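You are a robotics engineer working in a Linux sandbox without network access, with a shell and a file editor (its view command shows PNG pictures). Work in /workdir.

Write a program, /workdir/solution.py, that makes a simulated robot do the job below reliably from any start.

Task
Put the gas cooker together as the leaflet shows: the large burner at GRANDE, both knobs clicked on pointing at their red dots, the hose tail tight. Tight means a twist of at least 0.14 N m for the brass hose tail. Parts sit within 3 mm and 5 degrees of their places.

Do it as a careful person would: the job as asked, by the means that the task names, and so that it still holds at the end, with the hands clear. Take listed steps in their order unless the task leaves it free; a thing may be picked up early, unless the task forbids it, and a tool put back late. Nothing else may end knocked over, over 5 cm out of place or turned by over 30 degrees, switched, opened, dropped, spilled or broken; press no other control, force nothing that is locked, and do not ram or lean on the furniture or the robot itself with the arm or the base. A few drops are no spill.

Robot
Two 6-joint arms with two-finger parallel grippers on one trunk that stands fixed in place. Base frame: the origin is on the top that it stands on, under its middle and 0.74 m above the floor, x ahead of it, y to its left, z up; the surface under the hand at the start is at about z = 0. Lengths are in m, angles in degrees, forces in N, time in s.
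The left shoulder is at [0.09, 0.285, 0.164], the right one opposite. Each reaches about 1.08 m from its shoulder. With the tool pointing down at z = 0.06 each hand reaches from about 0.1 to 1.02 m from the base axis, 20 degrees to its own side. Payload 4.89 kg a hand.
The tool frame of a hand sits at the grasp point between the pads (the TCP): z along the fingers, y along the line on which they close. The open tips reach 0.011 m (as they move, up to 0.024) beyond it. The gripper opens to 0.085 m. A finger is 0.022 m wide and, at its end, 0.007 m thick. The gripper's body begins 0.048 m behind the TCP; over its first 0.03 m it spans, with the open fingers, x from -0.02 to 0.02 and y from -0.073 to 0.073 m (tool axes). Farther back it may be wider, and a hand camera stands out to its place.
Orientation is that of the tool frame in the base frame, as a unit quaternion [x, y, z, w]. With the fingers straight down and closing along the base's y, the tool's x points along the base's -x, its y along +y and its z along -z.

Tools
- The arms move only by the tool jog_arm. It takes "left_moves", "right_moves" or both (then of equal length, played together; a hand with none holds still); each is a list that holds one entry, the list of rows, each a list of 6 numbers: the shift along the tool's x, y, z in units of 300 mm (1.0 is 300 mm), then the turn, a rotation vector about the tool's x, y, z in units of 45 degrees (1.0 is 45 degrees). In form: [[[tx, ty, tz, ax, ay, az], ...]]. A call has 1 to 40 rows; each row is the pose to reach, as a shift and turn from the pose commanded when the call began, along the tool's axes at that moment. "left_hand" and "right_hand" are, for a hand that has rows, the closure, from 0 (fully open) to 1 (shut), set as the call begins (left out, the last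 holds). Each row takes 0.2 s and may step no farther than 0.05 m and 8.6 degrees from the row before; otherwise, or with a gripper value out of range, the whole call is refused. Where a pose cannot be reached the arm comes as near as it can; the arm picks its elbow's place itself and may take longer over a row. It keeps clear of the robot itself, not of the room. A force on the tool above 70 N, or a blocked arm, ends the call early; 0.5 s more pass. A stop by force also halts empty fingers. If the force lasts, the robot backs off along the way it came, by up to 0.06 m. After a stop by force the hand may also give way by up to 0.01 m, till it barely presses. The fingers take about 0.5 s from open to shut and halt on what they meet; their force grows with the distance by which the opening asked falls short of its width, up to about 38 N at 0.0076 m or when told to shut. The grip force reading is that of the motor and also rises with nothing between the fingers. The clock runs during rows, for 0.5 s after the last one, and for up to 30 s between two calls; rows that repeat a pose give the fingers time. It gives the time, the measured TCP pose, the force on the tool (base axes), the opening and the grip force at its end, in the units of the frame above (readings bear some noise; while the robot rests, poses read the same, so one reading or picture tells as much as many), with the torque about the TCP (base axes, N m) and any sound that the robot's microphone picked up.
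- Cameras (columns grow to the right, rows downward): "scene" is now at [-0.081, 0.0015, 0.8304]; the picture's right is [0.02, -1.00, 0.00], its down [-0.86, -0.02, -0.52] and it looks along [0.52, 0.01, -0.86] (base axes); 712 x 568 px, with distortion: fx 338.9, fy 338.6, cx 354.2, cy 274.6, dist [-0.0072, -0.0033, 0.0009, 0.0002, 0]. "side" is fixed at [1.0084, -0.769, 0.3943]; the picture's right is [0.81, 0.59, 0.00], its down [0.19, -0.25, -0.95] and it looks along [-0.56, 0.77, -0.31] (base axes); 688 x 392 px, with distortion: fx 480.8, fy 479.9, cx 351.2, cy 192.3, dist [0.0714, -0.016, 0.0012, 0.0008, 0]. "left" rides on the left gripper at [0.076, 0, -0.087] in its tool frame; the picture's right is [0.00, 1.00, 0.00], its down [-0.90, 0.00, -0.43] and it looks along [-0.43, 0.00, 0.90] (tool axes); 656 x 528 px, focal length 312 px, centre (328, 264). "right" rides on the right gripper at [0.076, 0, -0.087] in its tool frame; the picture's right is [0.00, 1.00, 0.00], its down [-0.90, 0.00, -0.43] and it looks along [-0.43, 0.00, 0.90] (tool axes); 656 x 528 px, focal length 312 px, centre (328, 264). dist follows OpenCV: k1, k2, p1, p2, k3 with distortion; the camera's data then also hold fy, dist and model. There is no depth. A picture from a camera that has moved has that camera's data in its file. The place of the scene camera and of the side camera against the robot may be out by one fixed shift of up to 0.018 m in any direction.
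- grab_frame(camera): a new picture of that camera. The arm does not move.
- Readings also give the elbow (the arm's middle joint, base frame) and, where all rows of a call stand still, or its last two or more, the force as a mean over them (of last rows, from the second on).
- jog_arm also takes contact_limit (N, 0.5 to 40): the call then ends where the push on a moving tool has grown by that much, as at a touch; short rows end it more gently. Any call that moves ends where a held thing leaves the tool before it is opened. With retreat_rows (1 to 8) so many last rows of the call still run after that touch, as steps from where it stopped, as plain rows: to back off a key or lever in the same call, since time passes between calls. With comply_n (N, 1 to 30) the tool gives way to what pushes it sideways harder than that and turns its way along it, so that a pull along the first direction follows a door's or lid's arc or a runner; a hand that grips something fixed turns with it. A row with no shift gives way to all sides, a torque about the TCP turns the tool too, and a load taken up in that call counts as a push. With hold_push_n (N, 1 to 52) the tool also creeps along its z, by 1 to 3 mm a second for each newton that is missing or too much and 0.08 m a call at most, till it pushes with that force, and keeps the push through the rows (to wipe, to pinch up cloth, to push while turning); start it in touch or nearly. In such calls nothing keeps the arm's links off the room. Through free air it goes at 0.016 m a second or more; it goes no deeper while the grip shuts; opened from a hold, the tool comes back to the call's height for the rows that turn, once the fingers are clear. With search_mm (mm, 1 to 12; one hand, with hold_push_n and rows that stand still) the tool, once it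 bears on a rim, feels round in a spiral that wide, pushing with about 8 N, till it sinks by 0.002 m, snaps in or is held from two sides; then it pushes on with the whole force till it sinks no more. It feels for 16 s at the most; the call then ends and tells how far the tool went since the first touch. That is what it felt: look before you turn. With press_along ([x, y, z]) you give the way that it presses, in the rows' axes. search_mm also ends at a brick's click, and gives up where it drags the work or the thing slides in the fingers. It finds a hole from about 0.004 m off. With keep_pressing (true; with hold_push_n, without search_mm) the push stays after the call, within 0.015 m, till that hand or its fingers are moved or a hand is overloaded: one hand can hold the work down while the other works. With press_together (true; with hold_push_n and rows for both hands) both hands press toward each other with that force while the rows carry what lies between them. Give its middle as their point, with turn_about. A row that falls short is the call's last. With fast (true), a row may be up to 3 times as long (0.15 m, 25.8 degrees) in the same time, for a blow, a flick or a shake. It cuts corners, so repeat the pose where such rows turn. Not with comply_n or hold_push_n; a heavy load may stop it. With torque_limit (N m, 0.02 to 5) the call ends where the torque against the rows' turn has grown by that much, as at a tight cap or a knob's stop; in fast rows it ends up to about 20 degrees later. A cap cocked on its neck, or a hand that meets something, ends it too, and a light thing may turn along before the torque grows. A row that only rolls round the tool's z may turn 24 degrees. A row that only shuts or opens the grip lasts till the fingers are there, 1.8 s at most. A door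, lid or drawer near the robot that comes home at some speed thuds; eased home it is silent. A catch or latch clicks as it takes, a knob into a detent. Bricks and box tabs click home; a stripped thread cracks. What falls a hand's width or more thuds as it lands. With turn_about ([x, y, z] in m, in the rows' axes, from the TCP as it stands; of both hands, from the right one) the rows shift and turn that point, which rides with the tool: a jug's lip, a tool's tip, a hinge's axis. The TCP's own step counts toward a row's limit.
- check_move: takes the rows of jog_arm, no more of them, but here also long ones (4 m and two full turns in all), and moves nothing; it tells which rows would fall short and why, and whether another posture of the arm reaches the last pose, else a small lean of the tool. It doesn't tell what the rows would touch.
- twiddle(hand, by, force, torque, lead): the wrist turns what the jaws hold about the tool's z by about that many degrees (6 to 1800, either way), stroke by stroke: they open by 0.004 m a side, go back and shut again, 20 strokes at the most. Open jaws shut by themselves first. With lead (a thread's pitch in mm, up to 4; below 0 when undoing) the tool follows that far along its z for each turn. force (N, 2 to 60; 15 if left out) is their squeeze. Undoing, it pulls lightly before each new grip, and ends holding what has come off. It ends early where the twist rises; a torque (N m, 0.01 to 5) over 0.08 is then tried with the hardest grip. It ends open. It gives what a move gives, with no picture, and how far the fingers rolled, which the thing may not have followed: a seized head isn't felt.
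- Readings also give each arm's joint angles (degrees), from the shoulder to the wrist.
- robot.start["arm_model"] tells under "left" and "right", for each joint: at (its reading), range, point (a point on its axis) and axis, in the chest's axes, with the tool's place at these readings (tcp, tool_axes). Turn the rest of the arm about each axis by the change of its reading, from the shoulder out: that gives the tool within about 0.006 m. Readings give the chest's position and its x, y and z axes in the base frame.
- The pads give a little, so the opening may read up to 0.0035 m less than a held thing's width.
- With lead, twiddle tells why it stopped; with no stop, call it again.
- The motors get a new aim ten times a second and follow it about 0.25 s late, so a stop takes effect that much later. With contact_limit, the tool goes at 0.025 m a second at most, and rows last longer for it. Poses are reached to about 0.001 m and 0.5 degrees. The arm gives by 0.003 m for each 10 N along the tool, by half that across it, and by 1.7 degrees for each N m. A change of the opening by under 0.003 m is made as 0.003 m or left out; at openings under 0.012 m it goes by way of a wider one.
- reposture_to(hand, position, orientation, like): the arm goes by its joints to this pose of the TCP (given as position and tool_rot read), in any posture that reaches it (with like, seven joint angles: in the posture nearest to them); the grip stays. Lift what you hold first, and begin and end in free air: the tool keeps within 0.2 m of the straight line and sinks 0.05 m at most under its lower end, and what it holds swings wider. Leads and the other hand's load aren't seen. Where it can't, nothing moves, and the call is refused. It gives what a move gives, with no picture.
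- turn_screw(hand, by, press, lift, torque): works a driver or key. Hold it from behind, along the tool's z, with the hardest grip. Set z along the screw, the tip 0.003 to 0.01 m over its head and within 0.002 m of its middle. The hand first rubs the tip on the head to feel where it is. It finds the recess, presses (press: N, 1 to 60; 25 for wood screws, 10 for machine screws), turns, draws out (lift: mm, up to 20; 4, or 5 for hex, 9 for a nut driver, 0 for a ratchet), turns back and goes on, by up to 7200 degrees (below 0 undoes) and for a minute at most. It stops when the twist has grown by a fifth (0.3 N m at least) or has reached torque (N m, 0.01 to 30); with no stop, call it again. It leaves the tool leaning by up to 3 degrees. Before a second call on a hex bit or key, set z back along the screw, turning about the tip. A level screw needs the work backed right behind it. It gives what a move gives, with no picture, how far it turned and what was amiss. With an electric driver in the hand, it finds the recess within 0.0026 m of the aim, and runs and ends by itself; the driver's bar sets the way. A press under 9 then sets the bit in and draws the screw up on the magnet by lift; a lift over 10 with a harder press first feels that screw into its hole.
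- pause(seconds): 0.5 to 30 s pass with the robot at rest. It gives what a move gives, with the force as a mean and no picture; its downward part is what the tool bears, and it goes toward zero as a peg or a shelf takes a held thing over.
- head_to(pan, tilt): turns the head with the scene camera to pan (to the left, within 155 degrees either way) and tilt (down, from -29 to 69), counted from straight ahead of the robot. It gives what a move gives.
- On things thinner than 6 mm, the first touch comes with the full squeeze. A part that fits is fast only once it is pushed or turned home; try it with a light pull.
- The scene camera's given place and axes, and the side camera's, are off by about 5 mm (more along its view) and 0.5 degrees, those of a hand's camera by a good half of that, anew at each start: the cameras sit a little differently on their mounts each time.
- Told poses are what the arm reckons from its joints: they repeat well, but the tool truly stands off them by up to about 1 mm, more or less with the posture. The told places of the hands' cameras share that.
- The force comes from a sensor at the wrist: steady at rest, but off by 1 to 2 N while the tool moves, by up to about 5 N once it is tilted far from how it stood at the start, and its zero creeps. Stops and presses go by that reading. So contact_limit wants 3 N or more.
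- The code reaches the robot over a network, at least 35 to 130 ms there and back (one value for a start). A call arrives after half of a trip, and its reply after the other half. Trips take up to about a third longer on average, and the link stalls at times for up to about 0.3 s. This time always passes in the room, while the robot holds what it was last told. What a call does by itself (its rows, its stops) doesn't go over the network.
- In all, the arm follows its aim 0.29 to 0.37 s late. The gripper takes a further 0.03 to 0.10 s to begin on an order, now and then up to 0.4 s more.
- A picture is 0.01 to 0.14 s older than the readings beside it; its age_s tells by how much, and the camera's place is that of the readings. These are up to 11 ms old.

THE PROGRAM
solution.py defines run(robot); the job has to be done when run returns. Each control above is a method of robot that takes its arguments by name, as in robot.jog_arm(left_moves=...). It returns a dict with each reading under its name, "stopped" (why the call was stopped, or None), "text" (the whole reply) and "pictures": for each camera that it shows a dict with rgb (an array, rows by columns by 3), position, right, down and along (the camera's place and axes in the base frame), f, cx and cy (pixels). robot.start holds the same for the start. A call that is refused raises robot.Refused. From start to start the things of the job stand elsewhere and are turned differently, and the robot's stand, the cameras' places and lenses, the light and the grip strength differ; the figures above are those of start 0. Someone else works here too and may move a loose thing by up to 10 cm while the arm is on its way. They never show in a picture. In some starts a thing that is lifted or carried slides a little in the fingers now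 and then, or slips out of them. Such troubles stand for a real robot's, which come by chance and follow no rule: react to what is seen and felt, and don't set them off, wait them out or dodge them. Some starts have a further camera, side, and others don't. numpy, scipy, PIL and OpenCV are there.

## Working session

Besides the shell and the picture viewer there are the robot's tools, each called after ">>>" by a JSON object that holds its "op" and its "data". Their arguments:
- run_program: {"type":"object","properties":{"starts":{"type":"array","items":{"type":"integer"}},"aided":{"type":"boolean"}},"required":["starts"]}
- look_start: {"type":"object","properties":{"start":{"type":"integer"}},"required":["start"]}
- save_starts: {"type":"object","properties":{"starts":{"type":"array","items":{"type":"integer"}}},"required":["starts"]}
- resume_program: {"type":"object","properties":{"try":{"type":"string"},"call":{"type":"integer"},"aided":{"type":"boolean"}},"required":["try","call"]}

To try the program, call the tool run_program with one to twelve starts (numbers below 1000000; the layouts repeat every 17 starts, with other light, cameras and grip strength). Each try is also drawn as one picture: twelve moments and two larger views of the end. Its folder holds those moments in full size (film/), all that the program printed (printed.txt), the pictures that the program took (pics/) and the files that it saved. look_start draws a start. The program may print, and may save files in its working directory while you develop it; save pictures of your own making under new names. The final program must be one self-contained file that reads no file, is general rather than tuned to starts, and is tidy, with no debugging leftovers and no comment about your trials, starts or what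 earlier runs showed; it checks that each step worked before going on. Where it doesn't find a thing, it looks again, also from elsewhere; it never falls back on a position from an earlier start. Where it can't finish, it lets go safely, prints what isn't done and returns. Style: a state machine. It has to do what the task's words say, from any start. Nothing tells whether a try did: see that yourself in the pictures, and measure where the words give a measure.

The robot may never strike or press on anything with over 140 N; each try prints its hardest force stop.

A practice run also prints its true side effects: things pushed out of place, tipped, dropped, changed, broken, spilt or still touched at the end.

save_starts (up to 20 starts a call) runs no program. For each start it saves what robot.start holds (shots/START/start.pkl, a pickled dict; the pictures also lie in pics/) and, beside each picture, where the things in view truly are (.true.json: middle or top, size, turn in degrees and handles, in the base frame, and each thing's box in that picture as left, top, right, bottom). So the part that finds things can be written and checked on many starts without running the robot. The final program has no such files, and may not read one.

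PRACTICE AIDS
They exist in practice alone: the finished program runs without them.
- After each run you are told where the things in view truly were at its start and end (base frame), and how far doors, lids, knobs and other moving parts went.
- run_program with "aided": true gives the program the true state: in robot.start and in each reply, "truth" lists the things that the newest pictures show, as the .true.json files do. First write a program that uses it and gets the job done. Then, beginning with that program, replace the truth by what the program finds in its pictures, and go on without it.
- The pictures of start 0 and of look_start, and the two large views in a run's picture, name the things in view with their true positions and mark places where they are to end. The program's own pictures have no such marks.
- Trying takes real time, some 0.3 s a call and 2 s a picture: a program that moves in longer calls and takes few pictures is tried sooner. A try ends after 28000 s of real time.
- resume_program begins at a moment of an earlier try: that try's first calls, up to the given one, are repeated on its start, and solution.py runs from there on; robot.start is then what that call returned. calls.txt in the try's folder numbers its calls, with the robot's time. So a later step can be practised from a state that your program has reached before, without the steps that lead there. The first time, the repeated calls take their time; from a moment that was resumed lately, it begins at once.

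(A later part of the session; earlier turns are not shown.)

```bash
cd /workdir && ls && wc -l src/*.py && cat build.sh devwrap.py && cat src/1_geometry.py src/2_shapes.py
```

```text
ba0.py
build.sh
cal0R.npy
dev.py
devwrap.py
ed.py
explib.py
kin0.py
mount0.pkl
mount1.pkl
parts0.pkl
parts1.pkl
parts2.pkl
pics
runs
rz.py
shots
solution.py
src
start0
t1.py
t10.py
t2.py
t3.py
t4.py
t5.py
t6.py
t7.py
t8.py
t9.py
tools.py
tune.py
view
vis0.py
  165 src/1_geometry.py
  126 src/2_shapes.py
  218 src/3_vision.py
  171 src/4_arms.py
   74 src/5_parts.py
  179 src/6_scene.py
  203 src/7_motion.py
  350 src/8_task.py
 1486 total
#!/bin/bash
# usage: build.sh [final | hookfile]
cd /workdir
cat src/[0-9]_*.py | cat -s | python3 -c "
import sys,re
s=sys.stdin.read()
s=re.sub(r'\n+(?=(def |class |@|# -----))', '\n\n\n', s)
s=re.sub(r'(\n@[^\n]*)\n+', r'\1\n', s)
s=re.sub(r'(\n# -----[^\n]*)\n+', r'\1\n\n', s)
s=re.sub(r'(\n(?:    [^\n]*))\n\n(?=[A-Z_]+(?:, [A-Z_]+)* = )', r'\1\n\n\n', s)
sys.stdout.write(s.rstrip()+'\n')" > solution.py
if [ "$1" != final ]; then cat devwrap.py >> solution.py; [ -n "$1" ] && cat "$1" >> solution.py; fi
python3 -m py_compile solution.py && wc -l solution.py

# ---- development wrapper
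import pickle, time
np.set_printoptions(precision=1, suppress=True, linewidth=200)
def _show(T): return "None" if T is None else f"({T[0,3]:.1f},{T[1,3]:.1f},{T[2,3]:.1f}) y{yaw_of(T):.1f} t{tilt_of(T):.1f}"
_LOG=open('log.txt','w'); _N=[0]; _SH=[]; _T0=time.process_time()
def _log(*a): print(*a,file=_LOG,flush=True)
_call=Link.call
def _c(self,control,**a):
    _N[0]+=1
    try: r=_call(self,control,**a)
    except Trouble as t: _log('   REFUSED',t); raise
    h='left' if 'left_moves' in a or a.get('hand')=='left' else 'right'
    extra={k:v for k,v in a.items() if not k.endswith('_moves') and k not in('press_along','hand')}
    ex=[l for l in r['text'].split('\n') if not l.startswith(('left_','right_','chest','head pan','t:','left joints','right joints','hardest','stops so'))]
    _log(f"   #{_N[0]} t{r['t']:.0f} {control[:3]} {h[0]} n{len(a.get(h+'_moves',[[]])[0])}",{k:round(v,2) for k,v in extra.items()} or '',np.array(r[h+'_position'])*1000,'F',r[h+'_force'],'Tz',r[h+'_wrist_torque'][2],'w',round(r[h+'_width']*1000,1),'pan',r[h+'_joint angles'][0],'j7',r[h+'_joint angles'][6],ex or '')
    return r
Link.call=_c
_look=Hand.look
def _l(self):
    _N[0]+=1; v=_look(self); _SH.append(dict(n=_N[0],hand=self.name,told=v.told,tool=v.tool,opening=self.opening,mount=self.camera.mount,white=self.camera.white,focal=v.focal,middle=v.middle,state=_ST[0],png=cv2.imencode('.png',np.uint8(v.image))[1],things=[(getattr(t,'name',''),t.pose) for t in _A[0].scene.known()]))
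    _log(f"   #{_N[0]} look {len(_SH)-1}"); return v
Hand.look=_l
_bf=best_fit
def best_fit(guesses,views,slack,others,spans):
    first=guesses[0].pose if guesses else None
    s,b=_bf(guesses,views,slack,others,spans)
    if b is not None and (_ST[0].split()[0]!='SURVEY' or b.shape in(COOKER,LEAFLET,TRAY)): _log(f"     fit {'cooker' if b.shape is COOKER else ''} {s:.2f} v{len(views)}",_show(b.pose),'moved',step_between(first,b.pose))
    return s,b
_cg=Pilot.choose_grip
def _g(self,part,haste):
    t=time.process_time(); c,g=_cg(self,part,haste)
    if g: _log(f"     grip cost {c:.1f} own {g.cost:.1f} lean {tilt_of(g.pose@DOWN):.0f} yaw {yaw_of(part.pose@g.pose@DOWN):.0f} open {g.opening:.0f} cpu {time.process_time()-t:.1f}")
    return c,g
Pilot.choose_grip=_g
_ST=['']; _A=[None]
def _wrap(name):
    f=getattr(Assembly,name)
    def g(self):
        _ST[0]=name.upper()+' '+(self.part.name if self.part else ''); _log(_ST[0],f'cpu {time.process_time()-_T0:.0f}')
        try: r=f(self)
        except Trouble as t: _log('  TROUBLE',t); raise
        if name=='survey':
            for t in self.scene.known(): _log('  ',getattr(t,'name',''),_show(t.pose))
            for h in self.pilot.hands.values(): _log('  mount',np.round(step_between(np.eye(4),h.camera.mount),2).tolist(),h.camera.white)
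        if name in('check','set','click','screw'): _log('  misfit',self.scene.misfit(self.part))
        return r
    setattr(Assembly,name,g)
for _s in State:
    if _s is not State.END: _wrap(_s.name.lower())
def run(robot):
    a=_A[0]=Assembly(robot)
    DEVHOOK(a)
    try: a.run()
    finally:
        pickle.dump(_SH,open('views.pkl','wb')); _log('END cpu',time.process_time()-_T0,[l for l in a.link.reading['text'].split('\n') if l.startswith(('hardest','stops so'))])
        for p in a.scene.parts:
            if p.fitted: _log('  final',p.name,a.scene.misfit(p))
def DEVHOOK(a): pass
"""Put the two-burner gas cooker together in the order of its leaflet.

Lengths are in mm and angles in degrees, except where they pass to or from the robot.
A pose is a 4 x 4 matrix. A part's own frame has z along its axis and its origin at its foot.
"""
import enum
import functools
import itertools
from dataclasses import dataclass, field

import cv2
import numpy as np
from numpy.linalg import inv, norm
from scipy.spatial.transform import Rotation


# ---------------------------------------------------------------- poses and solids

def shift(x=0.0, y=0.0, z=0.0):
    pose = np.eye(4)
    pose[:3, 3] = x, y, z
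    return pose


def turn(x=0.0, y=0.0, z=0.0):
    """A turn by the rotation vector (x, y, z)."""
    pose = np.eye(4)
    pose[:3, :3] = cv2.Rodrigues(np.radians([x, y, z]))[0]
    return pose


def step(six):
    return shift(*six[:3]) @ turn(*six[3:])


def step_between(start, end):
    """The shift and rotation vector that lead from one pose to another, in the axes of the first."""
    change = inv(start) @ end
    return np.r_[change[:3, 3], Rotation.from_matrix(change[:3, :3]).as_rotvec(degrees=True)]


def carried(pose, points):
    return points @ pose[:3, :3].T + pose[:3, 3]


def yaw_of(pose):
    return np.degrees(np.arctan2(pose[1, 0] - pose[0, 1], pose[0, 0] + pose[1, 1]))


def tilt_of(pose):
    return np.degrees(np.arccos(np.clip(pose[2, 2], -1, 1)))


def levelled(pose):
    return shift(*pose[:3, 3]) @ turn(z=yaw_of(pose))


def apart(first, second):
    return norm(first[:3, 3] - second[:3, 3])


def wrapped(angle, period=360):
    return (angle + period / 2) % period - period / 2


class Box:
    """A box between the given limits along the axes of a pose."""

    def __init__(self, x, y, z, pose=np.eye(4)):
        limits = np.sort(np.array([x, y, z], float))
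        self.half = (limits[:, 1] - limits[:, 0]) / 2
        self.pose = pose @ shift(*limits.mean(1))
        self.inward = inv(self.pose)

    def distance(self, points):
        over = np.abs(carried(self.inward, points)) - self.half
        x, y, z = np.moveaxis(over, -1, 0)
        outside = np.maximum(x, 0) ** 2 + np.maximum(y, 0) ** 2 + np.maximum(z, 0) ** 2
        return np.sqrt(outside) + np.minimum(np.maximum(np.maximum(x, y), z), 0)

    def skin(self, spacing):
        """Points all over the surface."""
        axes = [np.linspace(-half, half, int(np.ceil(2 * half / spacing)) + 1) for half in self.half]
        points = np.array(list(itertools.product(*axes)))
        return carried(self.pose, points[np.isclose(np.abs(points), self.half).any(1)])


class Lathe:
    """A solid of revolution about an upright axis, given by its outline of (radius, height) corners."""

    CELL = 0.125
    MARGIN = 8.0

    def __init__(self, outline, at=(0, 0)):
        outline = np.array(outline, float)
        self.at = at
        self.low = np.array([-self.MARGIN, outline[:, 1].min() - self.MARGIN])
        self.high = outline.max(0) + self.MARGIN
        outline[outline[:, 0] == 0, 0] = -self.MARGIN
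        filled = np.zeros(((self.high - self.low) / self.CELL).astype(int)[::-1] + 2, np.uint8)
        cv2.fillPoly(filled, [np.round((outline - self.low) / self.CELL).astype(np.int32)], 1)
        outside, inside = (cv2.distanceTransform(mask, cv2.DIST_L2, 0) for mask in (1 - filled, filled))
        self.table = (outside - np.maximum(inside - 1, 0)) * self.CELL

    def distance(self, points):
        r, z = np.hypot(points[..., 0] - self.at[0], points[..., 1] - self.at[1]), points[..., 2]
        near_r, near_z = np.minimum(r, self.high[0]), np.clip(z, self.low[1], self.high[1])
        rows = ((near_z - self.low[1]) / self.CELL + 0.5).astype(int)
        columns = ((near_r - self.low[0]) / self.CELL + 0.5).astype(int)
        return self.table[rows, columns] + np.hypot(r - near_r, z - near_z)


def circle(r, z, at=(0, 0), spacing=2.5):
    """Edge points of a level circle, each row a place and a direction."""
    angle = np.linspace(0, 2 * np.pi, int(np.clip(2 * np.pi * r / spacing, 16, 80)), endpoint=False)
    cos, sin, zero = np.cos(angle), np.sin(angle), 0 * angle
    return np.c_[at[0] + r * cos, at[1] + r * sin, z + zero, -sin, cos, zero]


def segment(start, end, spacing=2.5):
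    """Edge points of a straight line, each row a place and a direction."""
    start, end = np.array(start, float), np.array(end, float)
    count = max(2, round(norm(end - start) / spacing))
    places = start + (end - start) * (np.arange(count)[:, None] + 0.5) / count
    return np.c_[places, np.tile((end - start) / norm(end - start), (count, 1))]


def frame(x, y, z, spacing=2.5, corner=0.0):
    """Edge points of a level rectangle, without its corners."""
    lengthwise = [segment((x[0] + corner, side, z), (x[1] - corner, side, z), spacing) for side in y]
    crosswise = [segment((side, y[0] + corner, z), (side, y[1] - corner, z), spacing) for side in x]
    return np.vstack(lengthwise + crosswise)


def moved(pose, edges):
    return np.c_[carried(pose, edges[:, :3]), edges[:, 3:] @ pose[:3, :3].T]


def dots(r, z, count=8, at=(0, 0)):
    angle = np.linspace(0, 2 * np.pi, count, endpoint=False)
    return np.c_[at[0] + r * np.cos(angle), at[1] + r * np.sin(angle), z + 0 * angle]


class Shape:
    """What a kind of thing fills (solids) and how it looks (edges, and spots of known colours)."""

    def __init__(self, solids, edges=(), spots=(), period=0):
        self.solids = solids
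        self.edges = np.vstack([*edges, np.empty((0, 6))])
        self.spots = [(colour, np.array(points, float)) for colour, points in spots]
        self.period = period  # the least turn about z that shows no change; 0 for a round thing
        self.size = norm(self.edges[:, :3], axis=1).max(initial=0)

    def distance(self, points):
        return np.min([solid.distance(points) for solid in self.solids], axis=0)


@dataclass(eq=False)
class Thing:
    shape: Shape
    pose: np.ndarray = None

    def distance(self, points):
        return self.shape.distance(carried(inv(self.pose), points))


# ---------------------------------------------------------------- the things of the job

PLATE_TOP = 66.0
TRAY_FLOOR = 4.0
GRANDE, CHICO = -1, 1  # the side of the cooker's x on which each burner lies
SOCKET = {side: (88.0 * side, 26.0) for side in (GRANDE, CHICO)}
SPINDLE = {side: (45.0 * side, -82.0) for side in (GRANDE, CHICO)}
RED_DOT = {side: (45.0 * side, -59.1) for side in (GRANDE, CHICO)}
INLET = (130.0, 134.0)
BOARD = shift(z=3) @ turn(y=-120)  # the leaflet's board: x runs up its slope, z into it
BOARD_LENGTH = 302.0
QUARTERS = [turn(z=angle) for angle in (45, 135, 225, 315)]


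def cooker_shape():
    solids = [Box((-180, 180), (-110, 110), (0, 59.5)), Box((-174, 174), (-104, 104), (0, PLATE_TOP)),
              Box((125, 135), (110, 139), (30, 60)),
              Lathe([(0, 60), (9.5, 60), (9.5, 67.4), (6, 68), (6, 76), (4.9, 78), (0, 78)], INLET)]
    edges = [circle(9.45, 67.4, INLET, 1.5), circle(6, 76, INLET, 1.5), circle(4.9, 78, INLET, 1.5),
             frame((-180, 180), (-110, 110), 59.7, spacing=7, corner=14)]
    for side, bore in ((GRANDE, 13.95), (CHICO, 10.95)):
        solids.append(Lathe([(bore - 1.55, 60), (19, 60), (19, 73.2), (18.3, 74), (bore, 74),
                             (bore - 1.55, 72.3)], SOCKET[side]))
        solids.append(Lathe([(0, 60), (3, 60), (3, 77.9), (2, 79.3), (0, 79.3)], SPINDLE[side]))
        edges += [circle(19, 73.2, SOCKET[side]), circle(bore, 74, SOCKET[side]),
                  circle(bore - 1.55, 72.3, SOCKET[side]), circle(2.93, 66.4, SOCKET[side]),
                  circle(2.86, 66.2, RED_DOT[side]), circle(2.94, 77.9, SPINDLE[side])]
    spots = [("white", list(itertools.product((-165, 0, 165), (-95, 0, 95), [PLATE_TOP]))),
             ("brass", dots(6.5, 68, 6, INLET))]
    return Shape(solids, edges, spots, period=360)


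def tray_shape():
    solids = [Box((-165, 165), (-115, 115), (0, TRAY_FLOOR))]
    for side in (-1, 1):
        solids += [Box((-165, 165), (111 * side, 115 * side), (0, 13)),
                   Box((161 * side, 165 * side), (-115, 115), (0, 13))]
    spots = [("teal", frame((-155, 155), (-105, 105), TRAY_FLOOR, spacing=45)[:, :3])]
    return Shape(solids, [frame((-165, 165), (-115, 115), 12, spacing=7, corner=12)], spots, period=180)


def leaflet_shape():
    """The leaning board on its stand, facing along x, with the origin under the middle of its lower edge."""
    solids = [Box((0, BOARD_LENGTH), (-210, 210), (0, 3), BOARD), Box((-193, 0), (-210, 210), (0, 3))]
    outline = frame((0, BOARD_LENGTH), (-211, 211), 0, spacing=8)
    margin = frame((3, BOARD_LENGTH - 3), (-207, 207), 0, spacing=30)[:, :3]
    return Shape(solids, [moved(BOARD, outline)], [("white", carried(BOARD, margin))], period=360)


def dish_shape():
    outline = [(19.7, 0), (49, 0), (52, 3), (52, 12), (49, 12), (49, 5), (46, 2), (19.7, 2)]
    edges = [circle(52.05, 11.9), circle(48.95, 11.9), circle(45.85, 2), circle(19.7, 1.8)]
    return Shape([Lathe(outline)], edges, [("steel", np.r_[dots(27, 2), dots(42, 2)])])


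def head_shape(r):
    outline = [(0, 0), (r * 0.45, 0), (r * 0.45, 7), (r, 12), (r, 23), (r - 4, 23), (r - 5, 22), (r - 5, 16), (0, 16)]
    edges = [circle(r, 23), circle(r - 4, 23), circle(r - 5.1, 21.9), circle(r, 11.8)]
    return Shape([Lathe(outline)], edges, [("steel", np.r_[dots(r - 2.5, 23), dots(r - 8, 19)])])


def ring_shape(r):
    outline = [(r - 10, 0), (r - 5.5, 0), (r - 5.5, 6), (r, 6), (r, 14.2), (r - 1, 15), (r - 9, 15),
               (r - 10.1, 13.6)]
    edges = [circle(r, 14.2), circle(r - 9, 15), circle(r - 10.1, 13.6), circle(r, 6.1)]
    return Shape([Lathe(outline)], edges, [("brass", dots(r - 4.5, 15, 12))])


def cap_shape(r):
    outline = [(0, 0), (r - 11.5, 0), (r - 11.5, 6), (r, 6), (r, 12.2), (r * 0.6, 13.4), (0, 14)]
    edges = [circle(r, 12.25), circle(r, 5.85)]
    return Shape([Lathe(outline)], edges, [("black", np.r_[dots(r - 4, 13, 12), dots(r * 0.4, 14, 6)])])


def support_shape():
    """The pan support, turned as it stands on the cooker: its arms lie on the diagonals."""
    solids = [Lathe([(53.5, 0), (60, 0), (60, 7), (53.5, 7)])]
    edges = [circle(59.6, 6.8), circle(53.55, 6.6), circle(60, 0), circle(53.45, 1.5)]
    spots = [dots(56.7, 7, 16)]
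    for quarter in QUARTERS:
        solids += [Box((54, 63), (-2.5, 2.5), (0, 46), quarter), Box((30, 70), (-2.3, 2.3), (45, 53), quarter)]
        edges += [moved(quarter, segment((32, y, z), (68, y, z))) for y in (-2.5, 2.5) for z in (45.2, 52.8)]
        spots.append(carried(quarter, segment((32, 0, 53), (68, 0, 53), 9)[:, :3]))
    return Shape(solids, edges, [("black", np.vstack(spots))], period=90)


def knob_shape():
    """The knob, with its white mark toward +y."""
    solids = [Lathe([(0, 0), (16, 0), (16, 7), (7, 10), (0, 10)]), Box((-6, 6), (-15, 15), (0, 21))]
    edges = [circle(16, 7.05), circle(15.9, 0.3), frame((-5.95, 5.95), (-15, 15), 21, 2, corner=1.5),
             frame((-1.5, 1.5), (2.7, 14.6), 22.05, 1.5)]
    spots = [("black", np.r_[dots(11, 9, 2), [(0, -5, 22), (0, -10, 22)]]),
             ("bright", [(0, y, 22) for y in (5, 8, 11)])]
    return Shape(solids, edges, spots, period=360)


def tail_shape():
    outline = [(0, 0), (11.4, 0), (11.3, 12.4), (4.5, 16), (4.8, 32), (4, 37.5), (0, 37.5)]
    edges = [circle(11.4, 0, spacing=2), circle(11.2, 12.45, spacing=2), circle(4.05, 37.5, spacing=1),
             circle(2.43, 37.6, spacing=1)]
    return Shape([Lathe(outline)], edges, [("brass", np.r_[dots(8, 14.5), dots(3.3, 37.5, 4)])])


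COOKER, TRAY, LEAFLET = cooker_shape(), tray_shape(), leaflet_shape()
DISH, SUPPORT, KNOB, TAIL = dish_shape(), support_shape(), knob_shape(), tail_shape()
BURNER_RADIUS = {GRANDE: 27, CHICO: 20}
HEAD = {side: head_shape(r) for side, r in BURNER_RADIUS.items()}
RING = {side: ring_shape(r) for side, r in BURNER_RADIUS.items()}
CAP = {side: cap_shape(r + 1) for side, r in BURNER_RADIUS.items()}
TRUNK = Thing(Shape([Box((-130, 40), (-45, 45), (0, 950))], [segment((0, 0, 0), (0, 0, 950), 100)]), np.eye(4))


def tip_reach(opening):
    """How far the finger tips stand out beyond the tool's origin."""
    return np.sqrt(56.8 ** 2 - (37 - (85 - opening) / 2) ** 2) - 32.8


def gripper_boxes(opening):
    """Pads first, then the fingers' links and the palm, in the tool's frame."""
    tip, half = tip_reach(opening), opening / 2
    pads = [Box((-11, 11), (half * side, (half + 7.5) * side), (tip - 38, tip)) for side in (-1, 1)]
    links = [Box((-14, 14), ((half + 2) * side, (half + 18) * side), (tip - 60, tip - 30)) for side in (-1, 1)]
    knuckles = Box((-20, 20), (-43 - 0.36 * opening, 43 + 0.36 * opening), (-100, tip - 58))
    return pads + links + [knuckles]
```

```bash
cd /workdir && cat src/3_vision.py src/4_arms.py
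```

```text
# ---------------------------------------------------------------- seeing

# Lower and upper limits of a colour's log brightness, log red / green and log blue / green,
# all against the white of the cooker.
COLOURS = {
    "white": ((-0.7, -0.12, -0.18), (0.6, 0.12, 0.22)),
    "bright": ((-0.8, -0.15, -0.2), (0.6, 0.15, 0.3)),
    "steel": ((-1.1, -0.12, -0.05), (0.4, 0.14, 0.3)),
    "black": ((-4.0, -0.2, -0.1), (-1.1, 0.25, 0.4)),
    "brass": ((-1.8, -0.1, -3.0), (0.2, 0.5, -0.7)),
    "teal": ((-1.8, -2.0, -0.1), (0.1, -0.3, 0.4)),
}
COLOUR_SOFTNESS = (0.3, 0.1, 0.15)
SIGHT_STEPS = np.geomspace(1.2, 330, 56)


def sampled(image, pixels, interpolation=cv2.INTER_LINEAR):
    """The image's values at an (n, m, 2) array of pixel places."""
    pixels = np.ascontiguousarray(pixels, np.float32)
    return np.concatenate([cv2.remap(image, pixels[first:first + 30000], None, interpolation,
                                     borderMode=cv2.BORDER_REPLICATE)
                           for first in range(0, len(pixels), 30000)])


@dataclass
class Camera:
    """What is learnt about a hand's camera: how it sits off its told place, and how it shows white."""
    mount: np.ndarray = field(default_factory=lambda: np.eye(4))
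    white: np.ndarray = None


class View:
    """One picture of a hand's camera, with the tool's pose and the gripper's opening at that time."""

    def __init__(self, picture, camera, tool, opening):
        self.camera, self.tool = camera, tool
        self.gripper = Thing(Shape(gripper_boxes(opening)), tool)
        self.image = np.asarray(picture["rgb"], np.float32)
        self.focal, self.middle = float(picture["f"]), np.array([picture["cx"], picture["cy"]], np.float32)
        self.told = shift(*np.multiply(picture["position"], 1000))
        axes = np.transpose([picture["right"], picture["down"], picture["along"]])
        self.told[:3, :3] = Rotation.from_matrix(axes).as_matrix()
        self.maps = {}

    @property
    def pose(self):
        return self.told @ self.camera.mount

    def pixels(self, local):
        """The pixel places of points given in the camera's frame."""
        return local[..., :2] / np.maximum(local[..., 2:], 1) * self.focal + self.middle

    def across(self, local, directions):
        """The unit normals in the picture of edges given in the camera's frame."""
        along = directions[..., :2] * local[..., 2:] - local[..., :2] * directions[..., 2:]
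        return along[..., ::-1] * np.float32([-1, 1]) / (np.hypot(along[..., :1], along[..., 1:]) + 1e-6)

    def within(self, pixels):
        height, width = self.image.shape[:2]
        u, v = pixels[..., 0], pixels[..., 1]
        return (u > 4) & (u < width - 5) & (v > 4) & (v < height - 5)

    def sees(self, points, thing, others=()):
        """Which of a thing's points are in the picture, hidden neither by itself, the gripper nor others."""
        eye = self.pose[:3, 3]
        seen = self.within(self.pixels(carried(inv(self.pose), points)))
        length = norm(eye - points, axis=1)[:, None]
        sight = points[:, None] + (eye - points)[:, None] * np.minimum(SIGHT_STEPS / length, 1)[..., None]
        seen &= thing.distance(sight).min(1) > -0.3
        seen &= self.gripper.distance(sight).min(1) > 1.0
        for other in others:
            if other is not thing and apart(other.pose, thing.pose) < other.shape.size + thing.shape.size + 60:
                seen &= other.distance(sight).min(1) > -0.3
        return seen

    def edge_map(self, blur):
        """Per pixel the doubled angle of the edge there, as a vector of length 0 (no edge) to 1."""
        if blur not in self.maps:
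            smooth = cv2.GaussianBlur(np.sqrt(self.image + 8), (0, 0), blur)
            du, dv = (cv2.Sobel(smooth, cv2.CV_32F, *order) * (blur / 8) for order in ((1, 0), (0, 1)))
            uu, vv, uv = (du * du).sum(2), (dv * dv).sum(2), (du * dv).sum(2)
            self.maps[blur] = np.dstack([uu - vv, 2 * uv]) / (uu + vv + 0.12)[..., None]
        return self.maps[blur]

    def colour_map(self, colour):
        """Per pixel how well it suits a colour, from 0 to 1."""
        if colour not in self.maps:
            ratio = np.log((self.image + 4) / (self.camera.white + 4))
            tone = np.dstack([ratio[..., 1], ratio[..., 0] - ratio[..., 1], ratio[..., 2] - ratio[..., 1]])
            off = (tone - np.clip(tone, *COLOURS[colour])) / COLOUR_SOFTNESS
            self.maps[colour] = np.exp(-(off ** 2).sum(2)).astype(np.float32)
        return self.maps[colour]

    def edge_fit(self, local, directions, blur):
        normal = self.across(local, directions)
        doubled = sampled(self.edge_map(blur), self.pixels(local))
        u, v = normal[..., 0], normal[..., 1]
        return doubled[..., 0] * (u * u - v * v) + doubled[..., 1] * 2 * u * v

    def find_edges(self, edges, span):
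        """Seeks each edge within span pixels across it. Gives its place, its normal and a weight."""
        local = moved(inv(self.pose), edges)
        expected, normal = self.pixels(local[:, :3]), self.across(local[:, :3], local[:, 3:])
        offsets = np.arange(-span - 1, span + 1.01, 0.5)
        line = expected[:, None] + normal[:, None] * offsets[:, None]
        along = (normal[:, ::-1] * (-1, 1))[:, None]
        profile = sum(sampled(self.image, line + k * along, cv2.INTER_CUBIC) for k in (-1, 0, 1)) / 3
        slope = norm(profile[:, 2:] - profile[:, :-2], axis=2)
        before, here, after, offsets = slope[:, :-2], slope[:, 1:-1], slope[:, 2:], offsets[2:-2]
        merit = ((here > before) & (here >= after)) * np.sqrt(here) * np.exp(-(offsets / span) ** 2)
        best = np.arange(len(edges)), merit.argmax(1)
        before, here, after = before[best], here[best], after[best]
        offset = offsets[best[1]] + 0.25 * (before - after) / np.minimum(before - 2 * here + after, -1e-3)
        weight = (merit[best] > 0) * np.clip((here - 4) / 16, 0, 1)
        return expected + normal * np.clip(offset, -span, span)[:, None], normal, weight


def colour_scores(shape, view, attitude, places):
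    """How well the picture's colours suit the shape, turned by attitude, at each of the places."""
    inward = inv(view.pose)
    origins = carried(inward, places).astype(np.float32)[:, None]
    score = 0
    for colour, points in shape.spots:
        pixels = view.pixels(origins + (points @ (inward @ attitude)[:3, :3].T).astype(np.float32))
        score = score + (sampled(view.colour_map(colour), pixels) * view.within(pixels)).mean(1)
    return score / len(shape.spots)


def edge_scores(edges, view, attitude, places, blur):
    """How well the picture shows the edges, turned by attitude, at each of the places."""
    inward = inv(view.pose)
    edges = (edges.reshape(-1, 3) @ (inward @ attitude)[:3, :3].T).reshape(-1, 6).astype(np.float32)
    local = carried(inward, places).astype(np.float32)[:, None] + edges[:, :3]
    return (view.edge_fit(local, edges[:, 3:], blur) * view.within(view.pixels(local))).mean(1)


def grid(x, y, heights, spacing):
    axes = [np.arange(low, high + spacing / 2, spacing) for low, high in (x, y)]
    return np.stack(np.meshgrid(*axes, heights), -1).reshape(-1, 3)


def scan(shape, view, places, attitudes, spacing, count=1):
    """The best distinct poses of a shape among all pairs of places (so far apart) and attitudes."""
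    blur = float(np.clip(np.round(0.6 * spacing * view.focal / norm(view.pose[:3, 3] - places.mean(0))), 1, 4))
    edges = shape.edges[::max(1, len(shape.edges) // 90)]
    colour = np.array([colour_scores(shape, view, attitude, places) for attitude in attitudes])
    least = max(0.15, np.sort(colour, axis=None)[-min(colour.size, 6000 * count)])
    score = np.zeros_like(colour)
    for k, attitude in enumerate(attitudes):
        kept = colour[k] >= least
        if kept.any():
            score[k, kept] = np.sqrt(colour[k, kept]) * edge_scores(edges, view, attitude, places[kept], blur)
    poses = []
    while len(poses) < count and score.max() > 0:
        k, n = np.unravel_index(score.argmax(), score.shape)
        poses.append(shift(*places[n]) @ attitudes[k])
        score[:, norm(places[:, :2] - places[n, :2], axis=1) < 0.6 * shape.size] = 0
    return poses


def match(thing, views, others=()):
    """How well the pictures show the thing at its pose, by its edges and colours, from 0 to 1."""
    edges = moved(thing.pose, thing.shape.edges)
    fits, suits = [], [[] for _ in thing.shape.spots]
    for view in views:
        local = moved(inv(view.pose), edges)[None]
        fits += list(view.edge_fit(local[..., :3], local[..., 3:], 1.0)[0, view.sees(edges[:, :3], thing, others)])
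        for suit, (colour, points) in zip(suits, thing.shape.spots):
            points = carried(thing.pose, points)
            pixels = view.pixels(carried(inv(view.pose), points))[None]
            suit += list(sampled(view.colour_map(colour), pixels)[0, view.sees(points, thing, others)])
    if len(fits) < 0.15 * len(edges) or not any(suits):
        return 0.0
    return max(np.mean(fits), 0) * np.mean([np.mean(suit) for suit in suits if suit])


def refine(thing, views, slack, others=(), spans=(4, 2.5, 1.5), mount_slack=None):
    """Moves a thing till its edges lie on those in the pictures.

    slack tells how far it is likely to be off, as a shift and a turn in its own axes.
    With mount_slack, the mount of the camera that took the pictures is fitted along with it.
    """
    camera, first_pose, first_mount = views[0].camera, thing.pose, views[0].camera.mount
    scale = np.r_[slack, [] if mount_slack is None else mount_slack]
    state = np.zeros(len(scale))

    def adopt(values):
        thing.pose = first_pose @ step((values * scale)[:6])
        if mount_slack is not None:
            camera.mount = first_mount @ step((values * scale)[6:])

    def misses(values):
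        adopt(values)
        return np.concatenate([((view.pixels(carried(inv(view.pose) @ thing.pose, points)) - found) * normal).sum(1)
                               for view, points, found, normal, _ in marks])

    edges = thing.shape.edges
    shown = [(view, edges[view.sees(carried(thing.pose, edges[:, :3]), thing, others)]) for view in views]
    shown = [(view, seen) for view, seen in shown if len(seen)]
    for span in np.repeat(spans, 2) if shown else ():
        marks = [(view, seen[:, :3], *view.find_edges(moved(thing.pose, seen), span)) for view, seen in shown]
        weight, miss = np.concatenate([mark[-1] for mark in marks]), misses(state)
        slopes = np.transpose([(misses(state + 0.01 * unit) - miss) / 0.01 for unit in np.eye(len(state))])
        change = np.zeros(len(state))
        for _ in range(4):
            trust = slopes.T * (0.5 * weight / (1 + ((miss + slopes @ change) / (0.35 * span)) ** 2))
            change = -np.linalg.solve(trust @ slopes + np.eye(len(state)), trust @ miss + state)
        state = state + change
        adopt(state)


def best_fit(guesses, views, slack, others, spans):
    """Refines each guess at a thing's pose. Gives the best one's score, and that guess."""
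    for guess in guesses:
        refine(guess, views, slack, others, spans)
    return max(((match(guess, views, others), guess) for guess in guesses), key=lambda fit: fit[0], default=(0.0, None))


# ---------------------------------------------------------------- the arms

DOWN = np.diag([-1.0, 1.0, -1.0, 1.0])  # the fingers straight down, closing along y
SHOULDER = np.array([60.0, -420.0, 164.0])  # of the right arm; the left is its mirror image
UPPER_ARM, FOREARM, WRIST_SIDE, WRIST_AHEAD, WRIST_TO_TOOL = 425.0, 392.0, 134.0, 100.0, 242.0
FULL_OPENING = 85.0


def balls(start, end, radius, count):
    return np.c_[np.linspace(start, end, count), np.full(count, radius)]


def housing_balls():
    """The drum at the foot of the upper arm, which swings forward when the arm turns outward."""
    return np.array([(62 * np.cos(angle), side, 62 * np.sin(angle), 6)
                     for angle in np.radians(range(0, 360, 15)) for side in (142, 172, 202)])


LINK_BALLS = [
    housing_balls(),
    np.r_[balls((0, 138, 90), (0, 138, UPPER_ARM), 58, 8), balls((0, 0, UPPER_ARM), (0, 140, UPPER_ARM), 68, 3)],
    balls((0, 7, 60), (0, 7, FOREARM), 48, 8),
    np.r_[balls((0, 50, 0), (0, WRIST_SIDE, 0), 52, 3), balls((-20, WRIST_SIDE, 0), (100, WRIST_SIDE, 0), 52, 3)],
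    np.r_[balls((0, 0, -270), (0, 0, -125), 46, 5), balls((50, 0, -108), (82, 0, -100), 28, 2)],
]


@functools.cache
def gripper_skin(opening):
    """Points on the pads, and points on the rest of the gripper."""
    boxes = gripper_boxes(opening)
    return np.vstack([box.skin(5.5) for box in boxes[:2]]), np.vstack([box.skin(16) for box in boxes[2:]])


class Trouble(Exception):
    """A step did not go as planned."""


class Dropped(Trouble):
    """The held part left the fingers."""


class Hand:
    """One arm with its gripper and camera.

    A posture is (pan, lift, elbow, pitch, swing, roll), as the right arm would take it.
    """

    def __init__(self, link, name):
        self.link, self.name = link, name
        self.side = 1 if name == "left" else -1
        self.mirror = np.diag([1.0, -self.side, 1.0, 1.0])
        self.camera = Camera()
        self.rest = shift(245, 250 * self.side, 490) @ DOWN

    @property
    def tool(self):
        pose = shift(*np.multiply(self.link.reading[self.name + "_position"], 1000))
        pose[:3, :3] = Rotation.from_quat(self.link.reading[self.name + "_tool_rot"]).as_matrix()
        return pose

    @property
    def opening(self):
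        return float(np.clip(1000 * self.link.reading[self.name + "_width"], 0, FULL_OPENING))

    def posture(self, tool, spare=5.0):
        """The posture for a pose of the tool, or None where there is none with so many degrees to spare."""
        tool = self.mirror @ tool @ self.mirror
        x, y, z = tool[:3, 3] - WRIST_TO_TOOL * tool[:3, 2] - SHOULDER
        if np.hypot(x, y) < WRIST_SIDE + 10:
            return None
        pan = np.degrees(np.arctan2(y, x) - np.arcsin(WRIST_SIDE / np.hypot(x, y)))
        pitch, swing, roll = Rotation.from_matrix((turn(z=-pan) @ tool @ DOWN)[:3, :3]).as_euler("YXZ", degrees=True)
        ahead = np.sqrt(x * x + y * y - WRIST_SIDE ** 2) - WRIST_AHEAD * np.cos(np.radians(pitch))
        up = z + WRIST_AHEAD * np.sin(np.radians(pitch))
        reach = np.hypot(ahead, up)
        if not 150 + 3 * spare < reach < 812 - 2 * spare or abs(roll) > 176 - spare or abs(swing) > 75 - spare:
            return None
        elbow = np.arccos((reach ** 2 - UPPER_ARM ** 2 - FOREARM ** 2) / (2 * UPPER_ARM * FOREARM))
        lift = np.arctan2(ahead, up) - np.arctan2(FOREARM * np.sin(elbow), UPPER_ARM + FOREARM * np.cos(elbow))
        return np.array([pan, np.degrees(lift), np.degrees(elbow), pitch, swing, roll])

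    def frames(self, posture):
        """The poses of the housing, upper arm, forearm, wrist and tool, before they are mirrored."""
        pan, lift, elbow, pitch, swing, roll = posture
        housing = shift(*SHOULDER) @ turn(z=pan)
        upper = housing @ turn(y=lift)
        fore = upper @ shift(z=UPPER_ARM) @ turn(y=elbow)
        wrist = fore @ shift(z=FOREARM) @ turn(y=pitch - lift - elbow)
        tool = wrist @ shift(WRIST_AHEAD, WRIST_SIDE) @ turn(x=swing) @ turn(z=roll) @ DOWN @ shift(z=WRIST_TO_TOOL)
        return housing, upper, fore, wrist, tool

    def tool_at(self, posture):
        return self.mirror @ self.frames(posture)[-1] @ self.mirror

    def body(self, posture):
        """Balls (place and radius) that cover the arm and the camera."""
        return np.vstack([np.c_[carried(self.mirror @ pose, link[:, :3]), link[:, 3]]
                          for pose, link in zip(self.frames(posture), LINK_BALLS)])

    def look(self):
        picture = self.link.robot.grab_frame(camera=self.name)["pictures"][self.name]
        return View(picture, self.camera, self.tool, self.opening)

    def jog(self, rows, opening=None, **options):
        """Plays rows (shift and turn from the present pose). Tells whether a touch ended them."""
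        options[self.name + "_moves"] = [(np.array(rows) / [300, 300, 300, 45, 45, 45]).tolist()]
        if opening is not None:
            options[self.name + "_hand"] = float(np.clip(1 - opening / FULL_OPENING, 0, 1))
        reply = self.link.call("jog_arm", **options)
        stopped = reply["stopped"] or ""
        if "left the tool" in stopped:
            raise Dropped(stopped)
        feeling = options.keys() & {"contact_limit", "hold_push_n", "torque_limit"}
        if (stopped and not feeling) or "out of reach" in reply["text"]:
            raise Trouble(stopped or "a pose was out of reach")
        return bool(stopped)

    def follow(self, path, opening=None, stride=45.0, **options):
        """Goes through a close series of poses in as few rows as will do. Tells whether a touch ended it."""
        done = 0
        while done < len(path):
            start, rows = self.tool, [np.zeros(6)]
            ahead = [step_between(start, pose) for pose in path[done:]]
            for row, following in zip(ahead, ahead[1:] + [None]):
                done += 1
                if following is None or norm((following - rows[-1])[:3]) > stride or norm((following - rows[-1])[3:]) > 8.2:
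                    rows.append(row)
                    if len(rows) > 36 or norm(row[3:]) > 150:
                        break
            if self.jog(rows[1:], opening, **options):
                return True
        return False

    def straight(self, goal, opening=None, stride=45.0, **options):
        start = self.tool
        change = step_between(start, goal)
        count = int(max(norm(change[:3]) / min(stride, 8), norm(change[3:]) / 2)) + 1
        return self.follow([start @ step(change * k / count) for k in range(1, count + 1)], opening, stride, **options)

    def settle(self, goal, stride=45.0):
        """Goes straight to a pose and takes out what is left of the error."""
        for _ in range(4):
            error = step_between(self.tool, goal)
            if norm(error[:3]) < 0.35 and norm(error[3:]) < 0.3:
                break
            self.straight(goal, stride=stride)

    def grip(self, opening):
        self.jog(np.zeros((3, 6)), opening)

    def press(self, force, rows=5, **options):
        """Pushes straight down with a force."""
        self.jog(np.zeros((rows, 6)), hold_push_n=force, press_along=(-self.tool[2, :3]).tolist(), **options)


class Link:
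    """The robot, with its newest readings and the sounds that it has heard."""

    def __init__(self, robot):
        self.robot, self.reading, self.sounds = robot, robot.start, []

    def call(self, control, **arguments):
        try:
            self.reading = getattr(self.robot, control)(**arguments)
        except self.robot.Refused as refusal:
            raise Trouble(f"the robot refused: {refusal}") from refusal
        self.sounds += [line for line in self.reading["text"].split("\n") if line.startswith("heard")]
        return self.reading
```

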